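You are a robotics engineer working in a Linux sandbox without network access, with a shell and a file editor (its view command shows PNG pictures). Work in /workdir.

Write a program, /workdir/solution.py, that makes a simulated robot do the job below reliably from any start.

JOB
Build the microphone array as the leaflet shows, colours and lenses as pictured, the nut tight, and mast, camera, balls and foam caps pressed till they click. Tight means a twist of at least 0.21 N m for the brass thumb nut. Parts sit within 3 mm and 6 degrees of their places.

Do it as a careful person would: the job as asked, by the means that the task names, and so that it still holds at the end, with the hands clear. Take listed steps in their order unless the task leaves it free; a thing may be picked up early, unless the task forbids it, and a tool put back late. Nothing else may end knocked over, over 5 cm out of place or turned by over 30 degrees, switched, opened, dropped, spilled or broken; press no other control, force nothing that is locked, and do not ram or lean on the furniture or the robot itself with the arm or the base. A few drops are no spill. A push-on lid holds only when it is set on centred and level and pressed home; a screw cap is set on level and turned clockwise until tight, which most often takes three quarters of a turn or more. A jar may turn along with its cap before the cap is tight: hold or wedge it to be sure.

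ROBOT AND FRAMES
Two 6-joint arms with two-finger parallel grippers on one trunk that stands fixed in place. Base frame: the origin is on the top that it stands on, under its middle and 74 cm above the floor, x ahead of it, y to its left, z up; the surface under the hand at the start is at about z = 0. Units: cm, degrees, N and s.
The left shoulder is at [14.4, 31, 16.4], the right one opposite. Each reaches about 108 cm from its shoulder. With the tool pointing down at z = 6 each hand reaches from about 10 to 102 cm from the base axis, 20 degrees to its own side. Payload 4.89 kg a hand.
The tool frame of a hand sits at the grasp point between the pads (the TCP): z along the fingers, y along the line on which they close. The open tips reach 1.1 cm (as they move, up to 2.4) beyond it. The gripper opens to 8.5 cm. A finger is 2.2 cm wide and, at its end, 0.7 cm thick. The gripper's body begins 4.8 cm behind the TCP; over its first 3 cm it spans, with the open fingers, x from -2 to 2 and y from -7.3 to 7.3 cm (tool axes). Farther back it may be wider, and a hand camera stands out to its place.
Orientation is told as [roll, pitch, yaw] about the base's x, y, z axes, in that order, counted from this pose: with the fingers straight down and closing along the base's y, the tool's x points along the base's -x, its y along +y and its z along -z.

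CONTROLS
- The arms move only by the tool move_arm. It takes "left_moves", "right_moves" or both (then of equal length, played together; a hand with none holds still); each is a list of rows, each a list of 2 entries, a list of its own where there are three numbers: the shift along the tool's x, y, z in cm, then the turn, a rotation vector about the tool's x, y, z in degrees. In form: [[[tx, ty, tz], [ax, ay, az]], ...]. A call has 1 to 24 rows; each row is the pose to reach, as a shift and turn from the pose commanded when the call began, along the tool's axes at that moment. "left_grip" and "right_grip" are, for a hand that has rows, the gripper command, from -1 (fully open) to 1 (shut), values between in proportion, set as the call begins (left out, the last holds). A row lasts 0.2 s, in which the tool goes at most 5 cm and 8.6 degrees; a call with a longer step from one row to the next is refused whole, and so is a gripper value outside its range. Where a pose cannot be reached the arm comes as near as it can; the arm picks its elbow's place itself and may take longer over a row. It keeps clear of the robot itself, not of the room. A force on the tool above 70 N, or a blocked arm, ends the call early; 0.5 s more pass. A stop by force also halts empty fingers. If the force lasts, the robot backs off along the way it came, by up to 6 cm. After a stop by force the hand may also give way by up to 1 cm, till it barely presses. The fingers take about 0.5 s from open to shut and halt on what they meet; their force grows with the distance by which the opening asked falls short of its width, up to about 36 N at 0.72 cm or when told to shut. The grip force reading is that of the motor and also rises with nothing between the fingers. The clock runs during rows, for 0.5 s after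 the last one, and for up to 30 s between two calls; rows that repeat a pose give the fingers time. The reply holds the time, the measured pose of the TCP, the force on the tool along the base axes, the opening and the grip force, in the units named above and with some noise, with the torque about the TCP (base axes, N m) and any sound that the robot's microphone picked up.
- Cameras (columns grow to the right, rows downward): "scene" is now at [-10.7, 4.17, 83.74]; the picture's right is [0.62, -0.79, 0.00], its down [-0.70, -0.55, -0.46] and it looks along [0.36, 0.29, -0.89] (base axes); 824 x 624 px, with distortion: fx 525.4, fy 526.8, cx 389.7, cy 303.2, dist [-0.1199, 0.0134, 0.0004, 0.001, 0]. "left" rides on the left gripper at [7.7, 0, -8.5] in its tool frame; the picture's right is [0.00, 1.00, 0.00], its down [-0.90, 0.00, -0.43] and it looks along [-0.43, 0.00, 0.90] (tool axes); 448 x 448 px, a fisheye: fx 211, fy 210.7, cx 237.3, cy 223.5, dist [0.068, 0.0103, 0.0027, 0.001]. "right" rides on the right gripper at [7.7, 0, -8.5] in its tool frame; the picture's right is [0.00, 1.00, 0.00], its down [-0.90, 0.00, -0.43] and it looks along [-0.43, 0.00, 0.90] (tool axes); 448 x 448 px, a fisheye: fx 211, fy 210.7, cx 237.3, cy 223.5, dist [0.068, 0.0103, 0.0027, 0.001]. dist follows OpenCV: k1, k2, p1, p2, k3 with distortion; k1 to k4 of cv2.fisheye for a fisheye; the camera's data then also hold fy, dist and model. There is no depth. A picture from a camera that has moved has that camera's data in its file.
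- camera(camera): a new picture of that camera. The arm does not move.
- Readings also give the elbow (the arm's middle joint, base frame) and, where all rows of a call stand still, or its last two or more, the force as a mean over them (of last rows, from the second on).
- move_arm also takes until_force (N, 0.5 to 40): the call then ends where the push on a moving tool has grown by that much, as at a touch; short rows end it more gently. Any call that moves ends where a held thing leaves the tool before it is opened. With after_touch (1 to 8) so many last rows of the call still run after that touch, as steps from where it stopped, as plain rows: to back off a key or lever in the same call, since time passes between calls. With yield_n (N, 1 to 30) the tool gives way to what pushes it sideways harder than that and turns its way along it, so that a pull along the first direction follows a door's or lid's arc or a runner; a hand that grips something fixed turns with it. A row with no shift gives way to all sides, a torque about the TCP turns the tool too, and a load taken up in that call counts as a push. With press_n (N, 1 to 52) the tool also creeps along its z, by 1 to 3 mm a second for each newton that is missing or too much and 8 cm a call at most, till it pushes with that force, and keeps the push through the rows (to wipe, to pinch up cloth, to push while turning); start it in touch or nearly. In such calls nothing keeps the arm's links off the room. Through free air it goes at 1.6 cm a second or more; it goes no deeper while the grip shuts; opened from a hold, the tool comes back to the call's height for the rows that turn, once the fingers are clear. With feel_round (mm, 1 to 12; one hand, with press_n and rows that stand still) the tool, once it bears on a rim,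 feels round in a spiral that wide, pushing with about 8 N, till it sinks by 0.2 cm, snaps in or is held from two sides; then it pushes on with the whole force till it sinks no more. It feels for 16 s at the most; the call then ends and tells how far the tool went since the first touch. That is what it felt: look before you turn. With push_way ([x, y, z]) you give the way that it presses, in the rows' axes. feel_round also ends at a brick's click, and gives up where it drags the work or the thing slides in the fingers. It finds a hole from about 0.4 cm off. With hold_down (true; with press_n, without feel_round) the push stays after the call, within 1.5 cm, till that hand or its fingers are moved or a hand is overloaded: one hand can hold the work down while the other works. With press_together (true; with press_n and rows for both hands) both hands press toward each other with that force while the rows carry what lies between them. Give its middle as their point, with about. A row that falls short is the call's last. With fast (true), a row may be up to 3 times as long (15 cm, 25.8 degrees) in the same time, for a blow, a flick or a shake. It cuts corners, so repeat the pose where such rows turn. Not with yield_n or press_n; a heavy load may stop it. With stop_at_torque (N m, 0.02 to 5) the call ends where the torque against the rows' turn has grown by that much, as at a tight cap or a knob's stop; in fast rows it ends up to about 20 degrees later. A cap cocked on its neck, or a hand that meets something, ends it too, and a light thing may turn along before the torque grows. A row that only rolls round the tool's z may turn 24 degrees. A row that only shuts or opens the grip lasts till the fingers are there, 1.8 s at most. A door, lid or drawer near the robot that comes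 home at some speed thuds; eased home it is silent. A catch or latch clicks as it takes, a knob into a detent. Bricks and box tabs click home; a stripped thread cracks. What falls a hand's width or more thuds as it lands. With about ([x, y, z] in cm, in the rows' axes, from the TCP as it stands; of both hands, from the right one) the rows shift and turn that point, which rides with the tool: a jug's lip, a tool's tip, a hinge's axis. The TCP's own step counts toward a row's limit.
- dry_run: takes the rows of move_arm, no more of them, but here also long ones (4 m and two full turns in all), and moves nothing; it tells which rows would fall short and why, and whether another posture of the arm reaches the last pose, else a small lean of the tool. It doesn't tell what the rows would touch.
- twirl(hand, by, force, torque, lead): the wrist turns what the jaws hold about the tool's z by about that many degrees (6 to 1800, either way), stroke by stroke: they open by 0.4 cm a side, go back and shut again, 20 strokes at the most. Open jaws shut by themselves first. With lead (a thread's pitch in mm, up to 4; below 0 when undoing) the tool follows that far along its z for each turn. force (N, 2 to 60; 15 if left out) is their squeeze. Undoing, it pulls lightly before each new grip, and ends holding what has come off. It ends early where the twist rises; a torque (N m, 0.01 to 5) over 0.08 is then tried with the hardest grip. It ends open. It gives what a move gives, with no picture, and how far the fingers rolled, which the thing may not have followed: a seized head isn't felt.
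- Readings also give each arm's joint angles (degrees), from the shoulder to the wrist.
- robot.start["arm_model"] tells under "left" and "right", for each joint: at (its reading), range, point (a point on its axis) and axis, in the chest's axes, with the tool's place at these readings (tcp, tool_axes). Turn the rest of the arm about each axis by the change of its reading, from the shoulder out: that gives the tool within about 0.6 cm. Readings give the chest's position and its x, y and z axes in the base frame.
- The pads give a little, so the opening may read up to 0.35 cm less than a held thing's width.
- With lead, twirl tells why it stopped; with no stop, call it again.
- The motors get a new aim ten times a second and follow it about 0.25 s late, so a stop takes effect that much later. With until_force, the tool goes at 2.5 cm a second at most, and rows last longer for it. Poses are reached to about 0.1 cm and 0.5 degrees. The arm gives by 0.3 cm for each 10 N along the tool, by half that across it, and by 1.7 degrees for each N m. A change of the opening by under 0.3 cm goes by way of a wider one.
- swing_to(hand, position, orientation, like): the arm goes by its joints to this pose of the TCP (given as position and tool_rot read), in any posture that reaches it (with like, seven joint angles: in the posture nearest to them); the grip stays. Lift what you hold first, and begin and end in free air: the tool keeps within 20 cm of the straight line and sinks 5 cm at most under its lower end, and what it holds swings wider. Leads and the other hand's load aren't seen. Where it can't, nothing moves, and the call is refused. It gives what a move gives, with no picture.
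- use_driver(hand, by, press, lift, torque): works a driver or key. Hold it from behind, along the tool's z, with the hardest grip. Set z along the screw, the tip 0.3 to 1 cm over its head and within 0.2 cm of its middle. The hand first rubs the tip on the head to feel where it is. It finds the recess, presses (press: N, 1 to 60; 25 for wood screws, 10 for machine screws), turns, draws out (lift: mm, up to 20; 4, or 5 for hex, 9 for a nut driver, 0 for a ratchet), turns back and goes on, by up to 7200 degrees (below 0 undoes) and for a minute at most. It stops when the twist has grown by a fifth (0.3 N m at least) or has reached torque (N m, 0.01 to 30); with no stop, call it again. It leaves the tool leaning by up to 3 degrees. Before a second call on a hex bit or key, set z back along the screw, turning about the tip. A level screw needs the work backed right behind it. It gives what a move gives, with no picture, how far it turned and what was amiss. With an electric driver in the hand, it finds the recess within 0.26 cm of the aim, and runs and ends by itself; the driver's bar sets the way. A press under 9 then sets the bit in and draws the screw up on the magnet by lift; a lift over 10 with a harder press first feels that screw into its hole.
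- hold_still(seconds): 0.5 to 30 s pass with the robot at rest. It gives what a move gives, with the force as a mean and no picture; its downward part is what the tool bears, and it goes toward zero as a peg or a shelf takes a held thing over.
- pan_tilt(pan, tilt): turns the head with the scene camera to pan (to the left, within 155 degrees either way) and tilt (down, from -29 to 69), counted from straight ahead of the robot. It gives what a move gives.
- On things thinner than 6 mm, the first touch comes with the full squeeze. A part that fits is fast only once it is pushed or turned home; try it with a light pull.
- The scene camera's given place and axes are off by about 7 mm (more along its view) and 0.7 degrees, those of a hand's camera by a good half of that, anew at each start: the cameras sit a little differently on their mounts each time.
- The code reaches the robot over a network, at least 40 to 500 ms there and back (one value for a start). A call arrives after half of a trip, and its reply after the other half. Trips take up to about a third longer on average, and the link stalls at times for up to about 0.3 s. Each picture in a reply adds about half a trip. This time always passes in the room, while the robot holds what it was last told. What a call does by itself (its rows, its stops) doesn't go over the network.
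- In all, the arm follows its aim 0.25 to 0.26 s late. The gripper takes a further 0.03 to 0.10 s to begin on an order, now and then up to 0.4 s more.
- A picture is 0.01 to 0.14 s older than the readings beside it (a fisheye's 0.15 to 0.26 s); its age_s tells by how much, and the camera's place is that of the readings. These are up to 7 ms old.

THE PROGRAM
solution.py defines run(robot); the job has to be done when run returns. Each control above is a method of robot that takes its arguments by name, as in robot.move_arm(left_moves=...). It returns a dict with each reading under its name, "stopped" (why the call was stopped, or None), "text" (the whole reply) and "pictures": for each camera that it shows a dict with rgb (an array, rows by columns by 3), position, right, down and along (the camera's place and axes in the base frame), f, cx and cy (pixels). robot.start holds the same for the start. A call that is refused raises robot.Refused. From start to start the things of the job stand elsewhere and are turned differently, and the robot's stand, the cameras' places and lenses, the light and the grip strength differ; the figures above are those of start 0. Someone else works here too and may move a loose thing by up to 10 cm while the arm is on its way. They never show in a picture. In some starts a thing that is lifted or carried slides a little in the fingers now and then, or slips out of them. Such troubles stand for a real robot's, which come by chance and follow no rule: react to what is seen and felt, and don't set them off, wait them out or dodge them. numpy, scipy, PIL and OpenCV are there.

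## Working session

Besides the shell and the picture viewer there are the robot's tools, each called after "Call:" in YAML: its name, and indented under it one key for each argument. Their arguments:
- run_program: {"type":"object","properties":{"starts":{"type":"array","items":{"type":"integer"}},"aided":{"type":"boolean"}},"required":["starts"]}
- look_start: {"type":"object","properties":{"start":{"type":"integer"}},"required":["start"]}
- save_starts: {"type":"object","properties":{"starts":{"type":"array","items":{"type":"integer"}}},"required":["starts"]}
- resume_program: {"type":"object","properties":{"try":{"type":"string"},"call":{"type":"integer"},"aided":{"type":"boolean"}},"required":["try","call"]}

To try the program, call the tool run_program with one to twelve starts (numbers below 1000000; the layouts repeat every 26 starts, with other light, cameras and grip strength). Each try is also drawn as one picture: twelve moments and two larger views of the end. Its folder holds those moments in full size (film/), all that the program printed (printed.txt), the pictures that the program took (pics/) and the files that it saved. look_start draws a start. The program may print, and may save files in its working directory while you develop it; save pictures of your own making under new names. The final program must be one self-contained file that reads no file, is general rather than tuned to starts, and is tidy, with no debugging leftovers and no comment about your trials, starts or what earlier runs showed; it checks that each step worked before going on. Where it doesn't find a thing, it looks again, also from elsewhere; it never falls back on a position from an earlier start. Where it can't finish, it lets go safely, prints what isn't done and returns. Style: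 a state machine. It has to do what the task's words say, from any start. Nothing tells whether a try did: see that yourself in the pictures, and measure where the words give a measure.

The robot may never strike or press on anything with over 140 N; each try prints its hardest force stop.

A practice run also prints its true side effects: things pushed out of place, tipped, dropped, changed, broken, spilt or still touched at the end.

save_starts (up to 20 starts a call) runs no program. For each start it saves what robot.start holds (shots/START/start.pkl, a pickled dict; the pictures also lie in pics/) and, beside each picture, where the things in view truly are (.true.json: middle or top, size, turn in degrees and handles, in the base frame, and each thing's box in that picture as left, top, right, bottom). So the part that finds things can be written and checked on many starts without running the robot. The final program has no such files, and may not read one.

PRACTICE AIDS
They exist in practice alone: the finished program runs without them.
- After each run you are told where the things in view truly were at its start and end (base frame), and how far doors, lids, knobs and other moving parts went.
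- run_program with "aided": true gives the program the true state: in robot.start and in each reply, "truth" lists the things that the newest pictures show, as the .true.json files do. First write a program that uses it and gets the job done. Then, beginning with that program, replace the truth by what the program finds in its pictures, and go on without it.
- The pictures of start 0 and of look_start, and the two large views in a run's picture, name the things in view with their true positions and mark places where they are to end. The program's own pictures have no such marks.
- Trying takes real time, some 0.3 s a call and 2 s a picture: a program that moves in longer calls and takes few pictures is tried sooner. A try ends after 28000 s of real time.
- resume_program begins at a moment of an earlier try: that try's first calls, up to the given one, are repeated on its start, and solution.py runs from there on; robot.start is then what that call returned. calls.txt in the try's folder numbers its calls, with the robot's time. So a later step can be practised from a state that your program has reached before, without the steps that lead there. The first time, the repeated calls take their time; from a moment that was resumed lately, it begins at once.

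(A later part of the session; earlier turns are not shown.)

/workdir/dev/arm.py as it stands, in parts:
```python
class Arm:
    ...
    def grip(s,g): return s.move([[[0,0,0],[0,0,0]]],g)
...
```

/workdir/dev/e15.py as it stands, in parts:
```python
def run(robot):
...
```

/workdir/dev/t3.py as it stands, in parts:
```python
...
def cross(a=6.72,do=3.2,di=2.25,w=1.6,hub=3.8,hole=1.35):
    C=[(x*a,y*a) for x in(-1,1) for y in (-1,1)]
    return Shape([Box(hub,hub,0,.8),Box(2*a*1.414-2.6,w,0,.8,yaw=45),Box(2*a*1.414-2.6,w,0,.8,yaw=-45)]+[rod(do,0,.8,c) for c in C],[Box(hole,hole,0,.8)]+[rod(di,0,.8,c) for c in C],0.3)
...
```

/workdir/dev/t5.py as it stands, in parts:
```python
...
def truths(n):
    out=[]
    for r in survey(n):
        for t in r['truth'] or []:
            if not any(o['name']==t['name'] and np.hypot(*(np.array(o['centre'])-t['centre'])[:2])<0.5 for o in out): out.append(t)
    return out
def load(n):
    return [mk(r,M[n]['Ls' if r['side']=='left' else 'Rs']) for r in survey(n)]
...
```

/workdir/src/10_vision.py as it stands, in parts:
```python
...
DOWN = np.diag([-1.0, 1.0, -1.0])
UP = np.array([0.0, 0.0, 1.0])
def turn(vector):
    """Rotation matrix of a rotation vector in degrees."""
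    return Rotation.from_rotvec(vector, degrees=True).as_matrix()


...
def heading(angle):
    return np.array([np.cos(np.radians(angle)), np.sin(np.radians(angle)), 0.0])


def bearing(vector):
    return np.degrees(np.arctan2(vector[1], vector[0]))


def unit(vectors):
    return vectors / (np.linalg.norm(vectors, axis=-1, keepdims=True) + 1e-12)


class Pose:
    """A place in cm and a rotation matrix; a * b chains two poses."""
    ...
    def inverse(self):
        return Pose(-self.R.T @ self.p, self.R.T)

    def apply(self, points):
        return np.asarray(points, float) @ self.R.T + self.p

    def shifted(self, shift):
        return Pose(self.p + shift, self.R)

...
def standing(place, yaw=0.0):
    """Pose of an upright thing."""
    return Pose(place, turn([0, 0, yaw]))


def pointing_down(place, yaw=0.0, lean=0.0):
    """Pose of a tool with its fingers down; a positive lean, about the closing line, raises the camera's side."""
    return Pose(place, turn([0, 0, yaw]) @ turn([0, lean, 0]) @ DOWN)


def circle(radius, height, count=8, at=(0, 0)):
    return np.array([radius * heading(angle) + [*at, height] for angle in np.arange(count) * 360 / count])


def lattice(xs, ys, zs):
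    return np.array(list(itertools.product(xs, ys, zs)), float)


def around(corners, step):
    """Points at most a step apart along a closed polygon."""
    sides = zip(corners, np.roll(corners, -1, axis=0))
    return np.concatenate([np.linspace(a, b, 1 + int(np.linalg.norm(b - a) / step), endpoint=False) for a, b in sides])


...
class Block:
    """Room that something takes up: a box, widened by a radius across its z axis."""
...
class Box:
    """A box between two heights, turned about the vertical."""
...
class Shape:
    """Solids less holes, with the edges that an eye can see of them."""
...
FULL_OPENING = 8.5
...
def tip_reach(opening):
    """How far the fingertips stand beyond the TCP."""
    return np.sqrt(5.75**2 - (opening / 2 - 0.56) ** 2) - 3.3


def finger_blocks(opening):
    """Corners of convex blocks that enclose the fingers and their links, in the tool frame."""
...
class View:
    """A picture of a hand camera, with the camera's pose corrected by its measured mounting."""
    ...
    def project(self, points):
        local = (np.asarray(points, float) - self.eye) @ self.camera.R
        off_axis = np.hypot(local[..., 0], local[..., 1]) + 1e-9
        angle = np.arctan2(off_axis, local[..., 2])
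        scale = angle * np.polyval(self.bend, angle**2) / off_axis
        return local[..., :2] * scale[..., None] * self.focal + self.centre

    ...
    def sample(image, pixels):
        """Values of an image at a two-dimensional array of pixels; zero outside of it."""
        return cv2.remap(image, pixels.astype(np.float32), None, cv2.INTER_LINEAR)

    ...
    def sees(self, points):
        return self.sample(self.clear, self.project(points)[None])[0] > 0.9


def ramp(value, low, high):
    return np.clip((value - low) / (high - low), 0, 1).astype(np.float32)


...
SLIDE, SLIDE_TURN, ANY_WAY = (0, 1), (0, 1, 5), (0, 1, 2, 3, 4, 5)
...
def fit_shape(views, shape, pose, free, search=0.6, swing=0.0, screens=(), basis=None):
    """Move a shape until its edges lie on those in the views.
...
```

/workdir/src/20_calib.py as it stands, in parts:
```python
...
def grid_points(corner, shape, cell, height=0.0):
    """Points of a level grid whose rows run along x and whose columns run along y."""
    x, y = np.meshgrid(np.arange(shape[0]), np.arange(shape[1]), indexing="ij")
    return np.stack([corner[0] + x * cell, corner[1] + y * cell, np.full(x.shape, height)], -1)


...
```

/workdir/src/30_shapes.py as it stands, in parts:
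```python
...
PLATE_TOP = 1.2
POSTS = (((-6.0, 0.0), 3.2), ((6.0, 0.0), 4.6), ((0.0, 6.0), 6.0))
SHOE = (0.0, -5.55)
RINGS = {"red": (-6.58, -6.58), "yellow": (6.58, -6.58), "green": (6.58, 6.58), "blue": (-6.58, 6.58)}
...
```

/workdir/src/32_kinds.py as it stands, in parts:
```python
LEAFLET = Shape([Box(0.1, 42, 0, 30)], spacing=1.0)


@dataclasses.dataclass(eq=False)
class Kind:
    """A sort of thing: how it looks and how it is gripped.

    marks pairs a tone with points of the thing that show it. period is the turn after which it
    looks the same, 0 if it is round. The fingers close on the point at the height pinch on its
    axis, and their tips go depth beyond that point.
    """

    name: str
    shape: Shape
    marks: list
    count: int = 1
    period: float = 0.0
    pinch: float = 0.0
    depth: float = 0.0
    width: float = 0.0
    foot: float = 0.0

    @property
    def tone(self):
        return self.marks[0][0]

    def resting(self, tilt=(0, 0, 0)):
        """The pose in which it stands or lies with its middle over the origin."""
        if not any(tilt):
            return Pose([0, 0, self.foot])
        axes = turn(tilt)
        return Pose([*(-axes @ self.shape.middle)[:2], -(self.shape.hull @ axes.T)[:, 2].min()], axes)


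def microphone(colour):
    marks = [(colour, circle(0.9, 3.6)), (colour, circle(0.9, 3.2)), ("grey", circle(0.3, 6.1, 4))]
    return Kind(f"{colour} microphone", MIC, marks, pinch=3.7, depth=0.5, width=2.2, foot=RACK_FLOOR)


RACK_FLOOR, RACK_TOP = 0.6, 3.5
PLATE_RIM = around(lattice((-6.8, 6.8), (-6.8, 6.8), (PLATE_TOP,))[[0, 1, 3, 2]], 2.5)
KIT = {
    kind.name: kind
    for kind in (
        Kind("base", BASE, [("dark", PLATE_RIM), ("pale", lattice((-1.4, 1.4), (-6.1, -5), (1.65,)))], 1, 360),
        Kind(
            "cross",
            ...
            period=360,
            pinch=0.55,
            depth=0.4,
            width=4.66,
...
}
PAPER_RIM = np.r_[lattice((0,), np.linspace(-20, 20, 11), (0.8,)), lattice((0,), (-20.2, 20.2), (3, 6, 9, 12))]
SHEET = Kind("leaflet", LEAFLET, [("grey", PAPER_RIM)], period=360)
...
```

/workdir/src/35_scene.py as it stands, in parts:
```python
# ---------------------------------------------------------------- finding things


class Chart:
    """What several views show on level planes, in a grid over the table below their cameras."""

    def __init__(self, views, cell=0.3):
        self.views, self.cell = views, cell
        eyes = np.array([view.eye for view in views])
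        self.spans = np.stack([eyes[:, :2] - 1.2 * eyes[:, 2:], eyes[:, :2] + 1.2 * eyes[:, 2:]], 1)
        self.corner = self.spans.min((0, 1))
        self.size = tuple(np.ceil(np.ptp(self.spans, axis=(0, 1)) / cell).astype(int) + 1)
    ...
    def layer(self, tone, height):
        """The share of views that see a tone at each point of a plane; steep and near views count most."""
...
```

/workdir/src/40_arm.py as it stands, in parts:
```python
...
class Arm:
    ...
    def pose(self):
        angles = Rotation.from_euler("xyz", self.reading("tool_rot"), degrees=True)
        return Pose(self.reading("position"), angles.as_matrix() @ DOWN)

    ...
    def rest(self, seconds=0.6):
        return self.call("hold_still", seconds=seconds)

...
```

```bash
cd /workdir && python3 - <<'EOF'
s=open('src/32_kinds.py').read()
a=s.index("PAPER_RIM =")
s=s[:a]+'''

@dataclasses.dataclass
class Step:
    """Where a part goes: seat counts from the part named frame, and it is aimed by the part named guide.

    The part meets its neighbour at the height entry over its seat.
    """

    name: str
    frame: str
    seat: Pose
    guide: str
    entry: float
    clicks: bool = False


CROSS_HEIGHT, THREAD = 9.7, 0.75
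STEPS = (
    Step("base", "station", Pose(), "", 0.0),
    Step("camera", "base", Pose([*SHOE, 1.7]), "base", 0.75, clicks=True),
    *(Step("ball", "base", Pose([*at, top]), "base", 0.65, clicks=True) for at, top in POSTS),
    Step("mast", "base", Pose([0, 0, PLATE_TOP]), "base", 2.2, clicks=True),
    Step("cross", "base", Pose([0, 0, CROSS_HEIGHT]), "mast", 2.05),
    Step("nut", "cross", Pose([0, 0, 0.8 + THREAD]), "cross", 0.5),
    *(Step("mount", "cross", Pose([*at, 0]), "cross", 0.8) for at in RINGS.values()),
    *(Step(f"{colour} microphone", "cross", Pose([*at, -1.0]), "cross", 2.8) for colour, at in RINGS.items()),
    *(Step("cap", "cross", Pose([*at, 3.2]), "cross", 2.0, clicks=True) for at in RINGS.values()),
)


'''
s=s.replace('''LEAFLET = Shape([Box(0.1, 42, 0, 30)], spacing=1.0)


''','')
s=s.replace('''    @property
    def tone(self):
        return self.marks[0][0]
''','''    @property
    def tone(self):
        return self.marks[0][0]

    @property
    def free(self):
        """The ways in which a fit may move it while it stands."""
        return SLIDE_TURN if self.period else SLIDE
''')
open('src/32_kinds.py','w').write(s)

s=open('src/35_scene.py').read()
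a=s.index("@dataclasses.dataclass(eq=False)\nclass Part")
s=s[:a]+'''@dataclasses.dataclass(eq=False)
class Part:
    """One thing of the kit; its state is loose, held or fitted."""

    kind: Kind
    pose: Pose
    state: str = "loose"

    @property
    def middle(self):
        return self.pose.apply(self.kind.shape.middle)

    @property
    def marks(self):
        return self.pose.apply(self.kind.marks[0][1])

    @property
    def blocks(self):
        return [block.placed(self.pose) for block in self.kind.shape.blocks]

    @property
    def top(self):
        return self.pose.apply(self.kind.shape.hull)[:, 2].max()


def tone_share(views, tone, points, least=0.6):
    """How much the points show a tone in the views that see enough of them, or None if no view does."""
    shares = []
    for view in views:
        seen = view.sees(points)
        if seen.mean() > least:
            shares.append(view.sample(getattr(view.tones, tone), view.project(points[seen])[None]).mean())
    return float(np.mean(shares)) if shares else None


def best_views(views, points, count=4):
    """The nearest views that show some of the points."""
    showing = [view for view in views if view.sees(points).mean() > 0.3]
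    return sorted(showing, key=lambda view: np.linalg.norm(view.eye - points.mean(0)))[:count]


def sightings(chart, kind, rest, room):
    """Parts of a kind that the chart shows in a resting pose where there is room, with the merit of each."""
    marks = [(tone, rest.apply(points)) for tone, points in kind.marks]
    grown = (rest.apply(kind.shape.hull)[:, None] + circle(0.65, 0, 12)).reshape(-1, 3)
    outline = around(cv2.convexHull(grown[:, :2].astype(np.float32))[:, 0], 0.1)
    outline = outline[np.linspace(0, len(outline), 20, endpoint=False).astype(int)]
    outline = np.c_[outline, np.full(len(outline), marks[0][1][:, 2].mean() - 0.3)]
    terms = [(1 / len(marks), tone, points) for tone, points in marks] + [(-1, kind.tone, outline)]
    period = kind.period if rest.tilt < 1 else 360
    step = min(15, 70 / kind.shape.reach)
    swing = 0 if not period else 45 if period == 90 else step
    found = []
    for score, place in chart.peaks(terms, np.arange(0, period or 1, step), 0.45, 1.2):
        part = Part(kind, place * rest)
        views = best_views(chart.views, part.marks)
        if len(found) > 2 * kind.count + 1 or not views or not in_work_area(part.middle) or not room.admits(part):
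            continue
        if (tone_share(views, "wood", place.apply(outline), 0.3) or 0) > 0.35:
            fit = fit_shape(views, kind.shape, part.pose, SLIDE_TURN if period else SLIDE, 0.5, swing)
            if fit.support > 0.45 and score * fit.support > 0.28:
                found.append((score * fit.support, Part(kind, fit.pose)))
    return found


def in_work_area(point):
    return bool(np.all((point[:2] > WORK_AREA[0]) & (point[:2] < WORK_AREA[1])))


class Room:
    """Blocks that things and hands have to keep clear of."""

    def __init__(self, blocks):
        self.places = np.array([block.pose.p for block in blocks])
        self.axes = np.array([block.pose.R for block in blocks])
        self.halves = np.array([block.half for block in blocks], float)
        self.radii = np.array([block.radius for block in blocks])
        self.bounds = np.linalg.norm(self.halves, axis=1) + self.radii

    def gaps(self, points, radii=0.0):
        """The distance from each block to the nearest of the balls, counted up to FAR."""
        middle = points.mean(0)
        spread = (np.linalg.norm(points - middle, axis=1) + radii).max()
        near = np.linalg.norm(self.places - middle, axis=1) < self.bounds + spread + FAR
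        local = (points - self.places[near, None]) @ self.axes[near]
        x, y, z = np.moveaxis(np.abs(local) - self.halves[near, None], -1, 0)
        across = corner_distance(x, y) - self.radii[near, None]
        gaps = np.full(len(near), FAR)
        gaps[near] = np.minimum((corner_distance(across, z) - radii).min(1), FAR)
        return gaps

    def admits(self, part):
        return self.gaps(part.middle[None]).min() > 0.4


def corner_distance(first, second):
    return np.hypot(np.maximum(first, 0), np.maximum(second, 0)) + np.minimum(np.maximum(first, second), 0)


def column(place, radius, height):
    return Block(Pose([*place[:2], height / 2]), (0, 0, height / 2), radius)


class Scene:
    """What is known of the things on the table."""

    def __init__(self, pillars):
        self.pillars, self.parts, self.leaflet, self.rack, self.free_table = pillars, [], [], [], None

    def named(self, name, state):
        return [part for part in self.parts if part.kind.name == name and part.state == state]

    def lacking(self):
        return [kind for kind in KIT.values() if sum(part.kind is kind for part in self.parts) < kind.count]

    def blocks(self, without=None):
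        placed = [part for part in self.parts if part is not without and part.state != "held"]
        return self.leaflet + self.rack + [block for part in placed for block in part.blocks]

    def find_leaflet(self, views):
        """Find the leaflet by its lower and side edges and block the room that it and its stand take up."""
        lean, along = Pose(axes=turn([0, 28, 0])), np.linspace(-20, 20, 11)
        terms = [
            (1.0, "grey", lean.apply(np.r_[lattice((0,), along, (0.8,)), lattice((0,), (-20.2, 20.2), (3, 6, 9, 12))])),
            (0.5, "wood", lattice((-1.2,), along, (0,))),
            (0.5, "wood", lean.apply(lattice((0,), (-22.5, 22.5), (0, 3, 6)))),
        ]
        peaks = Chart(views, 0.5).peaks(terms, np.arange(-60, 61, 2), 1.55, 10)
        if peaks:
            sheet, stand = Block(lean * Pose([3.2, 0, 15]), (3.5, 21.3, 15)), Block(Pose([16, 0, 8]), (7, 21.3, 8))
            self.leaflet = [block.placed(peaks[0][1]) for block in (sheet, stand)]

    def chart_table(self, views):
        """Note, for a grid of spots, how far the bare table reaches round each."""
        chart = Chart(views, 0.5)
        reach = ndimage.distance_transform_edt(np.pad(chart.layer("wood", 0) > 0.6, 1))[1:-1, 1:-1] * chart.cell
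        spots = grid_points(chart.corner, chart.size, chart.cell)
        self.free_table = spots[::4, ::4].reshape(-1, 3), reach[::4, ::4].ravel()

    def review(self, views):
        """Forget the loose parts that the views show to be gone, and look in them for all that are lacking."""
        for part in [part for part in self.parts if part.state == "loose"]:
            steep = [view for view in views if unit(view.eye - part.middle)[2] > 0.72]
            share = tone_share(steep, part.kind.tone, part.marks)
            if share is not None and share < 0.2 and tone_share(steep, "wood", part.marks) > 0.6:
                self.parts.remove(part)
        if not self.lacking():
            return
        chart = Chart(views)
        for kinds in ([KIT["base"]], [KIT["cross"]], KIT.values()):
            room = Room(self.pillars + self.blocks())
            found = [s for kind in kinds if kind in self.lacking() for s in sightings(chart, kind, kind.resting(), room)]
            for _, part in sorted(found, key=lambda sighting: -sighting[0]):
                if part.kind in self.lacking() and Room(self.pillars + self.blocks()).admits(part):
                    self.parts.append(part)


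'''
s=s.replace('''class Chart:''','''WORK_AREA = np.array([[-6.0, -30.0], [64.0, 98.0]])
FAR = 4.0


class Chart:''',1).replace("finding things\n\n\nWORK","finding things\n\nWORK")
open('src/35_scene.py','w').write(s)
EOF
cat > dev/t9.py <<'EOF'
from dev.t5 import *
import multiprocessing as mp
NM={'array base':'base','white cross':'cross','square mast':'mast','brass thumb nut':'nut','stereo camera':'camera','marker ball':'ball','rubber mount':'mount','round foam cap':'cap',**{c+' pencil microphone':c+' microphone' for c in RINGS}}
def job(n):
    V=load(n); T=truths(n); t=time.time(); out=[]
    sc=Scene([column((6,42),7.5,3),column((6,42),6.3,22.5),column((6,-42),6.3,22.5),column((0,0),5,80)])
    vs=V[1:7]+V[15:22]+[V[11]]
    sc.find_leaflet(vs); sc.review(vs); sc.chart_table(vs+V[7:15])
    msg=[]
    for p in sc.parts:
        m=min(T,key=lambda t:np.hypot(*(t['centre'][:2]-p.pose.p[:2]))); d=p.pose.p[:2]-m['centre'][:2]
        if np.hypot(*d)>0.7 or NM[m['name']]!=p.kind.name: msg.append((p.kind.name,p.pose.p[:2].round(),NM[m['name']] if np.hypot(*d)<2 else ''))
    miss=[t['name'] for t in T if not any(np.hypot(*(t['centre'][:2]-p.pose.p[:2]))<0.7 and NM[t['name']]==p.kind.name for p in sc.parts)]
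    S,r=sc.free_table; ok=(S[:,0]>35)&(S[:,1]<20)&(S[:,1]>-30)
    print(n,'%.1fs'%(time.time()-t),len(sc.leaflet),'lack',[k.name for k in sc.lacking()],'miss',miss,msg,S[ok][r[ok].argmax()][:2],r[ok].max().round(1),flush=True)
    return sc
if __name__=='__main__':
    cv2.setNumThreads(1)
    res=mp.Pool(2).map(job,range(26))
    pickle.dump([([(p.kind.name,p.pose.p,p.pose.R) for p in s.parts],[(b.pose.p,b.pose.R,b.half,b.radius) for b in s.leaflet],s.free_table) for s in res],open('dev/scenes.pkl','wb'))
EOF
OMP_NUM_THREADS=1 python3 -m dev.t9 2>&1 | sed 's/array//g; s/np.float64//g' | sort -n
```

```text
0 24.5s 2 lack [] miss [] [('ball', ([38.,  9.]), '')] [55.12 -1.63] 19.0
1 29.3s 2 lack [] miss [] [('ball', ([24.,  3.]), ''), ('ball', ([37.,  7.]), ''), ('ball', ([14., 11.]), '')] [54.9 -7.4] 17.1
2 29.5s 2 lack [] miss [] [('ball', ([30., -1.]), ''), ('ball', ([20.,  2.]), ''), ('ball', ([ 7., 15.]), '')] [53.97 -0.52] 19.1
3 27.9s 2 lack [] miss [] [('ball', ([10.,  9.]), ''), ('ball', ([23.,  3.]), ''), ('ball', ([41., 11.]), '')] [54.69 -5.51] 17.6
4 32.7s 2 lack [] miss [] [('ball', ([14., 14.]), ''), ('cap', ([ 8., 15.]), ''), ('ball', ([25., -1.]), ''), ('ball', ([35.,  4.]), '')] [54.11 -2.13] 18.6
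5 25.0s 2 lack [] miss [] [('ball', ([17., -1.]), ''), ('ball', ([10.,  5.]), ''), ('ball', ([31.,  2.]), '')] [54.    0.85] 19.8
6 34.8s 2 lack [] miss [] [('cap', ([23., 14.]), ''), ('ball', ([22.,  1.]), ''), ('ball', ([26.,  5.]), ''), ('ball', ([9., 0.]), '')] [ 55.57 -10.3 ] 17.5
7 29.7s 2 lack [] miss [] [('ball', ([25., -1.]), ''), ('ball', ([13.,  6.]), '')] [55.23 -1.8 ] 19.0
8 24.9s 2 lack [] miss [] [('ball', ([22., -3.]), ''), ('ball', ([13., -1.]), ''), ('ball', ([31.,  3.]), '')] [53.71  0.26] 19.3
9 28.5s 2 lack [] miss [] [('ball', ([24.,  7.]), ''), ('ball', ([26., -2.]), '')] [54.79 -5.53] 17.6
10 38.8s 2 lack [] miss [] [('ball', ([15., 10.]), ''), ('ball', ([24., 10.]), ''), ('ball', ([25., -2.]), '')] [53.85 -1.9 ] 18.2
11 29.6s 2 lack [] miss [] [('ball', ([14.,  2.]), ''), ('ball', ([21.,  3.]), ''), ('ball', ([43., 14.]), '')] [54.07 -2.73] 18.1
12 23.5s 2 lack [] miss [] [('ball', ([16.,  1.]), ''), ('ball', ([20., -1.]), ''), ('ball', ([33.,  2.]), '')] [54.89 -4.67] 17.9
13 37.7s 2 lack [] miss [] [('ball', ([21., -3.]), ''), ('ball', ([18., -0.]), ''), ('ball', ([39.,  8.]), '')] [ 56.27 -12.3 ] 18.0
14 34.6s 2 lack [] miss [] [('ball', ([16.,  1.]), ''), ('ball', ([28., -3.]), ''), ('ball', ([11., -0.]), '')] [55.29 -3.1 ] 19.0
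15 28.4s 2 lack [] miss [] [('ball', ([33.,  2.]), '')] [ 55.57 -16.34] 17.0
16 22.0s 2 lack [] miss [] [('ball', ([43.,  7.]), ''), ('ball', ([19., -3.]), ''), ('ball', ([11.,  3.]), '')] [55.96 -8.1 ] 18.0
17 23.0s 2 lack [] miss [] [('cap', ([31.,  6.]), ''), ('ball', ([43.,  7.]), ''), ('ball', ([29., -1.]), ''), ('ball', ([6., 5.]), '')] [55.7  -7.57] 17.8
18 23.3s 2 lack [] miss [] [('ball', ([45.,  8.]), ''), ('ball', ([19.,  1.]), '')] [ 56.07 -13.67] 18.0
19 30.5s 2 lack [] miss [] [('ball', ([30., 15.]), ''), ('ball', ([29.,  6.]), '')] [54.36 -2.51] 18.3
20 26.2s 2 lack [] miss [] [('ball', ([15., -2.]), ''), ('ball', ([29., -2.]), ''), ('ball', ([39., 11.]), '')] [55.77 -4.61] 18.5
21 23.3s 2 lack [] miss [] [('cap', ([ 9., 12.]), ''), ('ball', ([14.,  1.]), ''), ('ball', ([44.,  6.]), ''), ('ball', ([30.,  6.]), '')] [55.28 -8.92] 17.3
22 26.2s 2 lack [] miss [] [('ball', ([17., -2.]), ''), ('ball', ([26.,  6.]), ''), ('ball', ([46., 12.]), '')] [54.95 -5.09] 17.7
23 29.7s 2 lack [] miss [] [('ball', ([24.,  0.]), ''), ('ball', ([34.,  3.]), '')] [ 56.32 -16.04] 17.5
24 24.2s 2 lack [] miss [] [('cap', ([10.,  7.]), ''), ('ball', ([20., -0.]), ''), ('ball', ([24.,  1.]), ''), ('ball', ([7., 2.]), '')] [55.76 -4.24] 18.5
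25 25.9s 2 lack [] miss [] [('ball', ([10.,  9.]), ''), ('ball', ([28.,  4.]), ''), ('ball', ([35.,  3.]), '')] [56.05 -2.81] 18.0
```

```bash
cd /workdir && python3 - <<'EOF'
s=open('src/35_scene.py').read()
s=s.replace('''    found = []
    for score, place in chart.peaks(terms, np.arange(0, period or 1, step), 0.45, 1.2):
        part = Part(kind, place * rest)
        views = best_views(chart.views, part.marks)
        if len(found) > 2 * kind.count + 1 or not views or not in_work_area(part.middle) or not room.admits(part):
            continue
        if (tone_share(views, "wood", place.apply(outline), 0.3) or 0) > 0.35:
''','''    peaks = chart.peaks(terms, np.arange(0, period or 1, step), 0.45, 1.2)
    peaks = (peak for peak in peaks if in_work_area(peak[1].p) and room.admits(Part(kind, peak[1] * rest)))
    found = []
    for score, place in itertools.islice(peaks, 2 * kind.count + 4):
        part = Part(kind, place * rest)
        views = best_views(chart.views, part.marks)
        if (tone_share(views, "wood", place.apply(outline), 0.3) or 0) > 0.35:
''')
open('src/35_scene.py','w').write(s)
EOF
OMP_NUM_THREADS=1 python3 -c "
from dev.t9 import *
import cProfile,pstats
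cv2.setNumThreads(1)
cProfile.run('job(4)','/tmp/p'); pstats.Stats('/tmp/p').sort_stats('cumtime').print_stats(22)" | cut -c1-150
```

```text
4 9.2s 2 lack [] miss [] [('ball', array([14., 14.]), ''), ('cap', array([ 8., 15.]), ''), ('ball', array([25., -1.]), ''), ('ball', array([35.,  4.])
Mon Dec 21 18:41:21 2026    /tmp/p

         772876 function calls (772858 primitive calls) in 9.284 seconds

   Ordered by: cumulative time
   List reduced from 419 to 22 due to restriction <22>

   ncalls  tottime  percall  cumtime  percall filename:lineno(function)
        1    0.000    0.000    9.285    9.285 {built-in method builtins.exec}
        1    0.001    0.001    9.285    9.285 <string>:1(<module>)
        1    0.001    0.001    9.284    9.284 /workdir/dev/t9.py:4(job)
        1    0.001    0.001    8.224    8.224 /workdir/src/35_scene.py:192(review)
       12    0.004    0.000    8.215    0.685 /workdir/src/35_scene.py:94(sightings)
       13    1.806    0.139    5.265    0.405 /workdir/src/35_scene.py:33(peaks)
       40    0.443    0.011    3.645    0.091 /workdir/src/10_vision.py:430(fit_shape)
       47    0.491    0.010    3.381    0.072 /workdir/src/35_scene.py:18(layer)
       46    0.001    0.000    3.238    0.070 /workdir/src/35_scene.py:36(<lambda>)
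      775    0.127    0.000    2.976    0.004 /workdir/src/10_vision.py:390(__init__)
      775    0.039    0.000    2.343    0.003 /workdir/src/10_vision.py:255(edges)
      775    0.059    0.000    1.960    0.003 /workdir/src/10_vision.py:250(hides)
      775    0.018    0.000    1.826    0.002 /workdir/src/10_vision.py:242(holds)
     4771    1.143    0.000    1.335    0.000 /workdir/src/10_vision.py:308(project)
     1715    0.756    0.000    0.965    0.001 /workdir/src/10_vision.py:166(holds)
    17543    0.965    0.000    0.965    0.000 {method 'reduce' of 'numpy.ufunc' objects}
      870    0.416    0.000    0.788    0.001 /workdir/src/10_vision.py:111(holds)
        1    0.000    0.000    0.781    0.781 /workdir/src/35_scene.py:172(find_leaflet)
     7455    0.164    0.000    0.695    0.000 /workdir/src/10_vision.py:24(unit)
     5855    0.010    0.000    0.644    0.000 /workdir/src/10_vision.py:326(sample)
     5855    0.574    0.000    0.574    0.000 {remap}
```

```bash
cd /workdir && cat > src/40_arm.py <<'EOF'
# ---------------------------------------------------------------- the arms

STILL = [[0.0, 0.0, 0.0], [0.0, 0.0, 0.0]]
UPPER_ARM, FOREARM, SIDESTEP, WRIST_BACK, WRIST_UP = 42.5, 39.2, 13.4, 10.0, 24.2
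ROWS_PER_CALL = 24


class Trouble(Exception):
    """A step did not work out."""


@dataclasses.dataclass
class Posture:
    """Where an arm's joints are for a pose of its tool; swivel and roll are its first and last angle."""

    swivel: float
    roll: float
    stretch: float
    joints: np.ndarray

    @property
    def possible(self):
        return 18.5 < self.stretch < 81.2 and abs(self.roll) < 171

    @property
    def strain(self):
        """Zero in the middle of the arm's range, one at its ends."""
        return float(max(ramp(self.stretch, 27, 18.5), ramp(self.stretch, 76, 81.2), ramp(abs(self.roll), 140, 171)))

    def links(self):
        """Blocks round the links from the shoulder to the hand."""
        blocks = []
        for first, last in zip(self.joints, self.joints[1:]):
            axes = Rotation.align_vectors([last - first], [UP])[0].as_matrix()
            blocks.append(Block(Pose((first + last) / 2, axes), (0, 0, np.linalg.norm(last - first) / 2 + 4), 6.0))
        return blocks

    def balls(self):
        """Middles of balls that fill the links from the shoulder to the wrist."""
        return np.concatenate([np.linspace(a, b, 6) for a, b in zip(self.joints[1:], self.joints[2:-1])])


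class Arm:
    """One arm: moves counted from its measured pose, the gripper and the hand camera."""

    def __init__(self, robot, side, readings):
        self.robot, self.side, self.readings = robot, side, readings
        self.sign = 1 if side == "right" else -1
        self.shoulder = np.add(readings["arm_model"][side]["point"][0], readings["chest position"])
        self.pillar = [column(self.shoulder, 7.5, 3.0), column(self.shoulder, 6.3, 22.5)]
        self.mounting = np.zeros(6)
        self.sounds = []

    def reading(self, name):
        return self.readings[f"{self.side}_{name}"]

    @property
    def pose(self):
        angles = Rotation.from_euler("xyz", self.reading("tool_rot"), degrees=True)
        return Pose(self.reading("position"), angles.as_matrix() @ DOWN)

    @property
    def opening(self):
        return self.reading("grip_width")

    @property
    def force(self):
        return np.array(self.reading("contact_force"), float)

    def posture(self, tool):
        top = tool.apply([0, 0, -WRIST_UP])
        radius = max(np.linalg.norm((top - self.shoulder)[:2]), SIDESTEP)
        swivel = bearing(top - self.shoulder) - self.sign * np.degrees(np.arcsin(SIDESTEP / radius))
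        sideways = heading(swivel + 90)
        outward = unit(np.cross(tool.R[:, 2], sideways))
        back = top - WRIST_BACK * outward
        across = self.sign * SIDESTEP * sideways
        way = back - across - self.shoulder
        stretch = np.linalg.norm(way)
        along = np.clip((UPPER_ARM**2 - FOREARM**2 + stretch**2) / (2 * stretch), -UPPER_ARM, UPPER_ARM)
        elbow = self.shoulder + (along * way + np.sqrt(UPPER_ARM**2 - along**2) * np.cross(way, sideways)) / stretch
        roll = np.degrees(np.arctan2(outward @ tool.R[:, 1], -outward @ tool.R[:, 0]))
        joints = [self.shoulder, self.shoulder + across, elbow + across, elbow, back - across, back, top, tool.p]
        return Posture(swivel, roll, stretch, np.array(joints))

    def sweep(self, start, goal, radius=None, pace=4.2):
        """Poses from start to goal, a row apart, round the arm's own axis and within the range of its last joint.

        With a radius, the middle of the way keeps that distance from the axis.
        """
        first, last = self.posture(start), self.posture(goal)
        spin = (last.swivel - first.swivel) - (last.roll - first.roll)
        rest = Pose(axes=start.R).gap(Pose(axes=turn([0, 0, -spin]) @ goal.R))[3:]
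        ends = np.array([pose.p - self.shoulder for pose in (start, goal)])
        shares = np.linspace(0, 1, 61)
        radii, angles, heights = np.linspace(*np.c_[np.hypot(*ends.T[:2]), bearing(ends.T), ends[:, 2]], len(shares)).T
        if radius:
            radii += (radius - radii) * np.minimum(np.minimum(shares, 1 - shares) / 0.17, 1)
        places = self.shoulder + np.c_[radii * np.cos(np.radians(angles)), radii * np.sin(np.radians(angles)), heights]
        turning = (abs(spin) + np.linalg.norm(rest)) * shares[1] / min(7.5, 2.5 * pace)
        rows = np.r_[0, np.cumsum(np.maximum(np.linalg.norm(np.diff(places, axis=0), axis=1) / pace, turning))]
        count = max(1, int(np.ceil(rows[-1])))
        return [
            Pose([np.interp(s, shares, axis) for axis in places.T], turn([0, 0, s * spin]) @ turn(s * rest) @ start.R)
            for s in np.interp(np.r_[0.5, np.arange(1.5, count), count] / count * rows[-1], rows, shares)
        ]

    def call(self, control, **arguments):
        reply = getattr(self.robot, control)(**arguments)
        self.readings.update(reply)
        self.sounds += [line for line in reply["text"].splitlines() if line.startswith("heard")]
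        return reply

    def play(self, rows, opening=None, **options):
        """Run rows; whether the call ended early at the touch or twist that the options ask for."""
        options[f"{self.side}_moves"] = rows
        if opening is not None:
            options[f"{self.side}_grip"] = float(np.clip(1 - 2 * opening / FULL_OPENING, -1, 1))
        reply = self.call("move_arm", **options)
        expected = len(options) > 1 + (opening is not None) and "left the tool" not in (reply["stopped"] or "")
        if "out of reach" in reply["text"] or (reply["stopped"] and not expected):
            raise Trouble(f"the {self.side} arm stopped short: {reply['stopped'] or 'out of reach'}")
        return bool(reply["stopped"])

    def row(self, goal):
        return np.reshape(Pose().gap(self.pose.inverse() * goal), (2, 3)).tolist()

    def can_follow(self, path):
        """Whether the robot finds that every pose of a path is in reach and clear of itself."""
        poses = [path[index] for index in np.unique(np.linspace(0, len(path) - 1, ROWS_PER_CALL).round().astype(int))]
        try:
            return "every row" in self.robot.dry_run(**{f"{self.side}_moves": [self.row(p) for p in poses]})["text"]
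        except self.robot.Refused:
            return False

    def follow(self, path, opening=None):
        for piece in np.array_split(np.array(path, object), -(-len(path) // (ROWS_PER_CALL - 3))):
            self.play([self.row(pose) for pose in piece], opening)

    def line(self, goal, step):
        """Rows along the straight way to a pose, gently begun and ended."""
        shift, twist = np.array(self.row(goal))
        count = int(np.ceil(max(np.linalg.norm(shift) / step, np.linalg.norm(twist) / 8.0, 1e-6)))
        shares = np.arange(1, count + 1) / count
        if count > 2:
            shares = np.r_[0.5, np.arange(1.5, count), count] / count
        return [[(shift * share).tolist(), (twist * share).tolist()] for share in shares]

    def go(self, goal, step=2.0, **options):
        """Move straight to a pose; whether a touch that the options ask for came first."""
        for _ in range(12):
            rows = self.line(goal, step)
            touched = self.play(rows[:ROWS_PER_CALL], **options)
            if touched or len(rows) <= ROWS_PER_CALL:
                return touched
        raise Trouble(f"the {self.side} arm makes no headway")

    def rise(self, height, step=2.0):
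        self.go(self.pose.shifted(height * UP), step)

    def align(self, goal, slack=0.05):
        """Take out what is left between the measured pose and the goal."""
        for _ in range(3):
            gap = self.pose.gap(goal)
            if np.linalg.norm(gap[:3]) < slack and np.linalg.norm(gap[3:]) < 0.35:
                break
            self.play(self.line(goal, 1.0)[: ROWS_PER_CALL - 2] + [self.row(goal)] * 2)

    def set_opening(self, opening):
        self.play([STILL], opening)

    def rest(self, seconds=0.6):
        self.call("hold_still", seconds=seconds)

    def look(self):
        self.rest()
        picture = self.call("camera", camera=self.side)["pictures"][self.side]
        return View(picture, self.mounting, self.pose, self.opening)


EOF
cat > src/45_plan.py <<'EOF'
# ---------------------------------------------------------------- planning grips and ways

HAND_BALLS = np.array(
    [(0, y, -6.8, 2.0) for y in (-2.5, 0, 2.5)]
    + [(0, 0, -11.5, 4.0), (0, 0, -14.5, 4.0), (0, 0, -18, 4.4), (0, 0, -21.5, 4.8), (5, 0, -11.5, 2.5), (8.3, 0, -9.7, 2.8)]
)
LINK_RADIUS = 5.8
LEANS = (0, 10, -10, 20, -20, 30, -30, 45, -45, 60)
HEAD_PILLAR = column((0, 0), 5.0, 80.0)


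@functools.cache
def hand_balls(opening):
    """Middles and radii of balls that outline a hand, in its tool frame."""
    skins = [
        around(block[:4] * [share, 1, 1], 0.8) for block in finger_blocks(opening) for share in (-1, -0.33, 0.33, 1)
    ]
    points = np.concatenate(skins)
    return np.r_[points, HAND_BALLS[:, :3]], np.r_[np.zeros(len(points)), HAND_BALLS[:, 3]]


class Surroundings:
    """Everything that one arm has to keep clear of while the other arm stands at a pose."""

    def __init__(self, arm, things, other, other_pose):
        blocks = things + [HEAD_PILLAR, *other.pillar, *other.posture(other_pose).links()]
        blocks.append(Block(other_pose * Pose([2, 0, -6]), (9, 7.5, 8.5)))
        self.arm, self.for_links, self.for_hand = arm, Room(blocks), Room(blocks + arm.pillar)

    def gaps(self, tool, opening, load=None):
        """Distances to all blocks, with load as points in the tool frame; negative if the pose is out of the question."""
        posture = self.arm.posture(tool)
        points, radii = hand_balls(round(opening, 1))
        points = tool.apply(points)
        if not posture.possible or (points[:, 2] - radii * 1.15).min() < 0.08:
            return np.array([-1.0])
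        gaps = [self.for_hand.gaps(points, radii), self.for_links.gaps(posture.balls(), LINK_RADIUS)]
        if load is not None:
            gaps.append(self.for_hand.gaps(tool.apply(load)))
        return np.concatenate(gaps)

    def crowding(self, tool, opening):
        """What it costs to come down to a pose from above: infinite if something is in the way."""
        cost = 1.5 * self.arm.posture(tool).strain
        for height in (0.0, 1.5, 4.0):
            gaps = self.gaps(tool.shifted(height * UP), opening)
            if gaps.min() < 0.08:
                return np.inf
            cost += np.exp(-gaps / 0.45).sum() * (2 if height == 0 else 0.5)
        return cost

    def route(self, goal, opening, load=None, pace=4.2, margin=1.8):
        """The lowest clear way to a pose, as legs: up, across and down. None if there is none."""
        arm, start = self.arm, self.arm.pose

        def clear(poses, least):
            return all(self.gaps(pose, opening, load).min() > least for pose in poses[1::2] + poses[::2])

        @functools.cache
        def upright_leg(end, height):
            top = end.shifted(max(0, height - end.p[2]) * UP)
            poses = arm.sweep(end, top, pace=pace) if top.p[2] > end.p[2] + 0.1 else []
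            least = min(margin, self.gaps(end, opening, load).min()) - 0.15
            return top, poses, clear(poses, least)

        heights = np.arange(min(start.p[2], goal.p[2]), 44, 2.5).tolist() or [0]
        bearings = [bearing(pose.p - arm.shoulder) for pose in (start, goal)]
        radii = (None, 34, 29, 25, 42, 52) if abs(bearings[0] - bearings[1]) > 12 else (None,)
        for height, radius in sorted(itertools.product(heights, radii), key=lambda way: way[0] + 3 * bool(way[1])):
            (first, up, up_clear), (last, down, down_clear) = upright_leg(start, height), upright_leg(goal, height)
            if up_clear and down_clear:
                across = arm.sweep(first, last, radius, pace)
                if clear(across, margin):
                    return [leg for leg in (up, across, down and arm.sweep(last, goal, pace=pace)) if leg]
        return None


@dataclasses.dataclass
class Grip:
    """A way to take a part: the tool's pose, the width between the pads and the opening on the way down."""

    tool: Pose
    width: float
    opening: float
    cost: float = 0.0


def closings(part):
    """Lines on which the fingers may close on a part: a point, the tool's yaw and the width."""
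    kind, pose = part.kind, part.pose
    if kind.name == "base":
        lines = [(np.r_[unit(np.array(at)) * 2.45, kind.pinch], np.r_[unit(np.array(at)), 0]) for at, _ in POSTS]
    elif kind.period == 0 and pose.tilt < 25:
        lines = [(kind.pinch * UP, heading(angle)) for angle in range(0, 180, 15)]
    else:
        lines = [(kind.pinch * UP, heading(angle)) for angle in ((0,) if kind.name == "camera" else (0, 90))]
    for point, way in lines:
        if abs((pose.R @ way)[2]) < 0.15:
            for side in (-90, 90):
                yield pose.apply(point), bearing(pose.R @ way) + side, kind.width


def grips(part, surroundings, leans):
    """The grips on a part for which there is room, best first."""
    own, found = Room(part.blocks), []
    for (point, yaw, width), lean in itertools.product(closings(part), leans):
        tool = pointing_down(point, yaw, lean)
        tips = point + part.kind.depth * tool.R[:, 2]
        lift = max(0.0, 0.15 + 1.1 * abs(np.sin(np.radians(lean))) - tips[2])
        if lift * np.cos(np.radians(lean)) > part.kind.depth:
            continue
        tool.p = tips + lift * UP - tip_reach(width) * tool.R[:, 2]
        if not surroundings.arm.posture(tool).possible:
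            continue
        swing = abs(surroundings.arm.posture(tool).roll - surroundings.arm.posture(surroundings.arm.pose).roll)
        choices = []
        for spare, price in ((1.5, 0.0), (0.8, 0.5)):
            opening = min(FULL_OPENING, width + spare)
            points, radii = hand_balls(round(opening, 1))
            if own.gaps(tool.apply(points), radii).min() > 0.08:
                cost = surroundings.crowding(tool, opening) + price + abs(lean) / 12 + swing / 600
                choices.append(Grip(tool, width, opening, cost))
        found += sorted(choices, key=lambda grip: grip.cost)[:1]
    return sorted((grip for grip in found if np.isfinite(grip.cost)), key=lambda grip: grip.cost)


def placings(seats, hold, opening, surroundings, facing=None, most_lean=48):
    """The seats at which the hand has room with a part in it, best first, each with its cost.

    The hand's camera had best be on the side of the point facing.
    """
    found = []
    for seat in seats:
        tool = seat * hold.inverse()
        if 180 - tool.tilt < most_lean and surroundings.arm.posture(tool).possible:
            swing = abs(surroundings.arm.posture(tool).roll - surroundings.arm.posture(surroundings.arm.pose).roll)
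            cost = surroundings.crowding(tool, opening) + swing / 400
            if facing is not None and np.linalg.norm((facing - seat.p)[:2]) > 3:
                cost -= 0.8 * min(0.7, unit((facing - seat.p)[:2]) @ tool.R[:2, 0])
            found.append((cost, seat))
    return sorted((placing for placing in found if np.isfinite(placing[0])), key=lambda placing: placing[0])


EOF
sed -i 's/1, 360),$/1, 360, 2.2, 0.8, 8.1),/' src/32_kinds.py; grep -n '"base", BASE' src/32_kinds.py
cat > dev/t10.py <<'EOF'
from dev.use import *
S=pickle.load(open('dev/scenes.pkl','rb'))
class Fake(Arm):
    def __init__(s,side,pose):
        super().__init__(None,side,{'arm_model':{'left':{'point':[[6,42,0]]},'right':{'point':[[6,-42,0]]}},'chest position':[0,0,16.4]}); s._p=pose
    pose=property(lambda s:s._p)
def scene(n):
    sc=Scene([]); sc.parts=[Part(KIT[k],Pose(p,R)) for k,p,R in S[n][0]]; sc.leaflet=[Block(Pose(p,R),h,r) for p,R,h,r in S[n][1]]
    m=[p.pose.p for p in sc.parts if 'micro' in p.kind.name]; d=max((a-b for a in m for b in m),key=np.linalg.norm)
    sc.rack=[Block(standing([*p[:2],1.75],bearing(d)),(2.9,2.3,1.75)) for p in m]
    return sc
PL,PF,PR=pointing_down([-2,86,48],130),pointing_down([12,8,64],-55),pointing_down([30,-55,48],0)
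def job(n):
    sc=scene(n); L,R=Fake('left',PL),Fake('right',PR); out=[]; t=time.time()
    for name in ['base','camera','ball','mast','cross','nut','mount']+[c+' microphone' for c in RINGS]+['cap']:
      while sc.named(name,'loose'):
        opts=[]
        for p in sc.named(name,'loose'):
            a,o,op=(L,R,PR) if name in('camera','mast','cross','nut') else (R,L,PF if name=='base' else PL)
            su=Surroundings(a,sc.blocks(p),o,op)
            g=grips(p,su,LEANS[:1])
            if not g or g[0].cost>1.5: g=grips(p,su,LEANS[:7])
            opts.append((g[0].cost if g else 99,p,g,su))
        c,p,g,su=min(opts,key=lambda o:o[0])
        lean=round(180-g[0].tool.tilt) if g else None
        if c>2 or lean: out.append('%s c%.1f l%s g%.1f n%d'%(name[:6],c,lean,su.gaps(g[0].tool,g[0].opening).min() if g else -1,len(g)))
        sc.parts.remove(p)
    print(n,'%.0fs'%(time.time()-t),' | '.join(out),flush=True)
if __name__=='__main__':
    import multiprocessing as mp
    mp.Pool(2).map(job,range(26))
EOF
OMP_NUM_THREADS=1 python3 -m dev.t10 | sort -n
```

```text
47:        Kind("base", BASE, [("dark", PLATE_RIM), ("pale", lattice((-1.4, 1.4), (-6.1, -5), (1.65,)))], 1, 360, 2.2, 0.8, 8.1),
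0 7s base c99.0 lNone g-1.0 n0 | ball c1.1 l10 g1.6 n36 | cross c1.9 l10 g4.0 n8
1 9s base c99.0 lNone g-1.0 n0 | ball c1.0 l10 g2.0 n78 | cap c1.2 l10 g1.1 n53
2 11s base c1.3 l10 g1.0 n6 | ball c1.9 l10 g0.6 n49 | cross c2.2 l10 g4.0 n8 | mount c3.0 l30 g0.9 n7 | cap c0.9 l10 g1.6 n77
3 8s base c99.0 lNone g-1.0 n0 | camera c5.7 l30 g0.2 n2 | ball c1.8 l20 g2.2 n44
4 12s base c99.0 lNone g-1.0 n0 | camera c2.3 l10 g0.3 n6 | mast c2.3 l10 g4.0 n12 | cross c2.1 l10 g4.0 n6 | cap c1.4 l10 g0.9 n57
5 8s base c1.4 l10 g0.9 n6 | camera c3.9 l20 g0.2 n4 | ball c1.8 l20 g2.5 n34 | cross c2.7 l20 g4.0 n3 | cap c0.9 l10 g2.2 n82
6 9s base c2.3 l10 g0.4 n2 | ball c1.2 l10 g1.3 n23 | mast c1.9 l10 g4.0 n9 | cross c2.1 l10 g4.0 n8 | mount c1.2 l10 g1.0 n52
7 11s base c99.0 lNone g-1.0 n0 | ball c1.1 l10 g1.7 n67 | cross c2.7 l20 g4.0 n3 | mount c1.0 l10 g2.0 n69
8 6s base c99.0 lNone g-1.0 n0 | cross c2.8 l20 g4.0 n3 | cap c0.9 l10 g1.9 n39
9 7s base c99.0 lNone g-1.0 n0 | ball c0.9 l10 g2.1 n63 | mast c2.5 l10 g3.6 n10 | cross c1.8 l10 g4.0 n8
10 8s base c99.0 lNone g-1.0 n0 | ball c0.9 l10 g2.2 n78
11 9s base c99.0 lNone g-1.0 n0 | cross c99.0 lNone g-1.0 n0 | mount c1.1 l10 g1.7 n68
12 7s base c99.0 lNone g-1.0 n0 | cross c1.9 l10 g4.0 n8 | nut c3.0 l20 g4.0 n25 | cap c1.0 l10 g1.9 n74
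13 8s base c99.0 lNone g-1.0 n0 | cross c2.0 l10 g4.0 n8 | cap c0.9 l10 g2.5 n77 | cap c1.8 l20 g2.1 n38
14 7s base c2.0 l10 g0.5 n4 | ball c0.9 l10 g3.0 n45 | cross c2.7 l20 g4.0 n3
15 10s base c1.9 l10 g0.6 n2 | cross c1.8 l10 g4.0 n8 | mount c1.1 l10 g1.7 n69 | cap c1.7 l10 g0.5 n29
16 9s base c99.0 lNone g-1.0 n0 | ball c1.0 l10 g1.8 n46 | cross c1.9 l10 g4.0 n8 | cap c1.1 l10 g1.5 n17 | cap c1.2 l10 g1.2 n65
17 7s base c99.0 lNone g-1.0 n0 | ball c2.9 l30 g1.1 n7 | cross c2.0 l10 g4.0 n8 | cap c1.0 l10 g1.4 n33
18 7s base c1.2 l10 g1.3 n6 | cross c2.4 l10 g4.0 n8 | cap c1.2 l10 g1.1 n59 | cap c2.9 l30 g0.8 n5
19 7s base c99.0 lNone g-1.0 n0 | nut c2.7 l20 g4.0 n32 | cap c0.9 l10 g2.1 n82
20 7s base c99.0 lNone g-1.0 n0 | cross c2.1 l10 g4.0 n6 | cap c1.3 l10 g1.0 n51
21 6s base c3.0 l10 g0.2 n2 | cap c1.8 l20 g2.2 n47
22 9s base c1.7 l10 g0.6 n4 | cross c1.9 l10 g4.0 n6 | mount c0.9 l10 g1.9 n66 | cap c1.0 l10 g1.4 n62
23 8s base c99.0 lNone g-1.0 n0 | mast c2.3 l10 g4.0 n13 | cross c2.7 l20 g4.0 n1 | cap c0.9 l10 g2.3 n85 | cap c1.0 l10 g1.4 n33
24 9s base c99.0 lNone g-1.0 n0 | ball c2.6 l20 g0.7 n12 | mast c2.1 l10 g4.0 n8 | cross c1.9 l10 g4.0 n8 | cap c0.9 l10 g2.4 n83 | cap c1.7 l20 g3.0 n40
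25 10s base c99.0 lNone g-1.0 n0 | ball c1.8 l20 g2.3 n48 | cross c1.9 l10 g4.0 n6 | cap c0.9 l10 g2.5 n56 | cap c2.0 l20 g1.2 n32 | cap c2.2 l20 g0.7 n20
```

```bash
cd /workdir && sed -i 's/pinch=0.55,/pinch=0.7,/; s/depth=0.4,/depth=0.55,/' src/32_kinds.py && cat > dev/t11.py <<'EOF'
from dev.t10 import *
for n in (0,10,25):
    sc=scene(n); L,R=Fake('left',PF),Fake('right',PR); p=sc.named('base','loose')[0]
    print(L.posture(PF).joints)
    su=Surroundings(R,sc.blocks(p),L,PF)
    for pt,yaw,w in closings(p):
        t=pointing_down(pt,yaw); t.p[2]=2.7; g=su.gaps(t,8.5); nb=len(su.for_hand.radii); i=g.argmin(); po=R.posture(t)
        print(n,pt,round(yaw),'%.0f %.0f'%(po.stretch,po.roll),g.min().round(2),'link' if i>=nb else 'hand',su.for_hand.places[i%nb] if len(g)>1 else '', Room(p.blocks).gaps(t.apply(hand_balls(8.5)[0]),hand_balls(8.5)[1]).min().round(2))
EOF
python3 -m dev.t11
```

```text
[[ 6.   42.   16.4 ]
 [-5.26 34.73 16.4 ]
 [-7.43 38.1  58.71]
 [ 3.83 45.37 58.71]
 [17.83 23.67 88.2 ]
 [ 6.58 16.4  88.2 ]
 [12.    8.   88.2 ]
 [12.    8.   64.  ]]
0 [23.49 41.87  2.2 ] 19 75 50 -3.69 link [ 0.  0. 40.] 0.2
0 [23.49 41.87  2.2 ] 199 75 -130 -3.69 link [ 0.  0. 40.] 0.2
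0 [25.09 37.24  2.2 ] -161 71 -132 -1.98 link [ 0.  0. 40.] 0.2
0 [25.09 37.24  2.2 ] 19 71 48 -1.98 link [ 0.  0. 40.] 0.2
0 [26.61 40.35  2.2 ] -71 75 138 -2.18 link [ 0.  0. 40.] 0.2
0 [26.61 40.35  2.2 ] 109 75 -42 -2.18 link [ 0.  0. 40.] 0.2
[[ 6.   42.   16.4 ]
 [-5.26 34.73 16.4 ]
 [-7.43 38.1  58.71]
 [ 3.83 45.37 58.71]
 [17.83 23.67 88.2 ]
 [ 6.58 16.4  88.2 ]
 [12.    8.   88.2 ]
 [12.    8.   64.  ]]
10 [21.38 42.46  2.2 ] 8 76 63 -4.62 link [ 0.  0. 40.] 0.2
10 [21.38 42.46  2.2 ] 188 76 -117 -4.62 link [ 0.  0. 40.] 0.2
10 [22.04 37.6   2.2 ] -172 71 -119 -2.94 link [ 0.  0. 40.] 0.2
10 [22.04 37.6   2.2 ] 8 71 61 -2.94 link [ 0.  0. 40.] 0.2
10 [24.14 40.36  2.2 ] -82 74 151 -3.13 link [ 0.  0. 40.] 0.2
10 [24.14 40.36  2.2 ] 98 74 -29 -3.13 link [ 0.  0. 40.] 0.2
[[ 6.   42.   16.4 ]
 [-5.26 34.73 16.4 ]
 [-7.43 38.1  58.71]
 [ 3.83 45.37 58.71]
 [17.83 23.67 88.2 ]
 [ 6.58 16.4  88.2 ]
 [12.    8.   88.2 ]
 [12.    8.   64.  ]]
25 [23.74 47.75  2.2 ] 1 81 69 -3.43 link [ 0.  0. 40.] 0.2
25 [23.74 47.75  2.2 ] 181 81 -111 -3.43 link [ 0.  0. 40.] 0.2
25 [23.86 42.86  2.2 ] -179 76 -112 -3.68 link [ 0.  0. 40.] 0.2
25 [23.86 42.86  2.2 ] 1 76 68 -3.68 link [ 0.  0. 40.] 0.2
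25 [26.25 45.37  2.2 ] -89 79 157 -2.6 link [ 0.  0. 40.] 0.2
25 [26.25 45.37  2.2 ] 91 79 -23 -2.6 link [ 0.  0. 40.] 0.2
```

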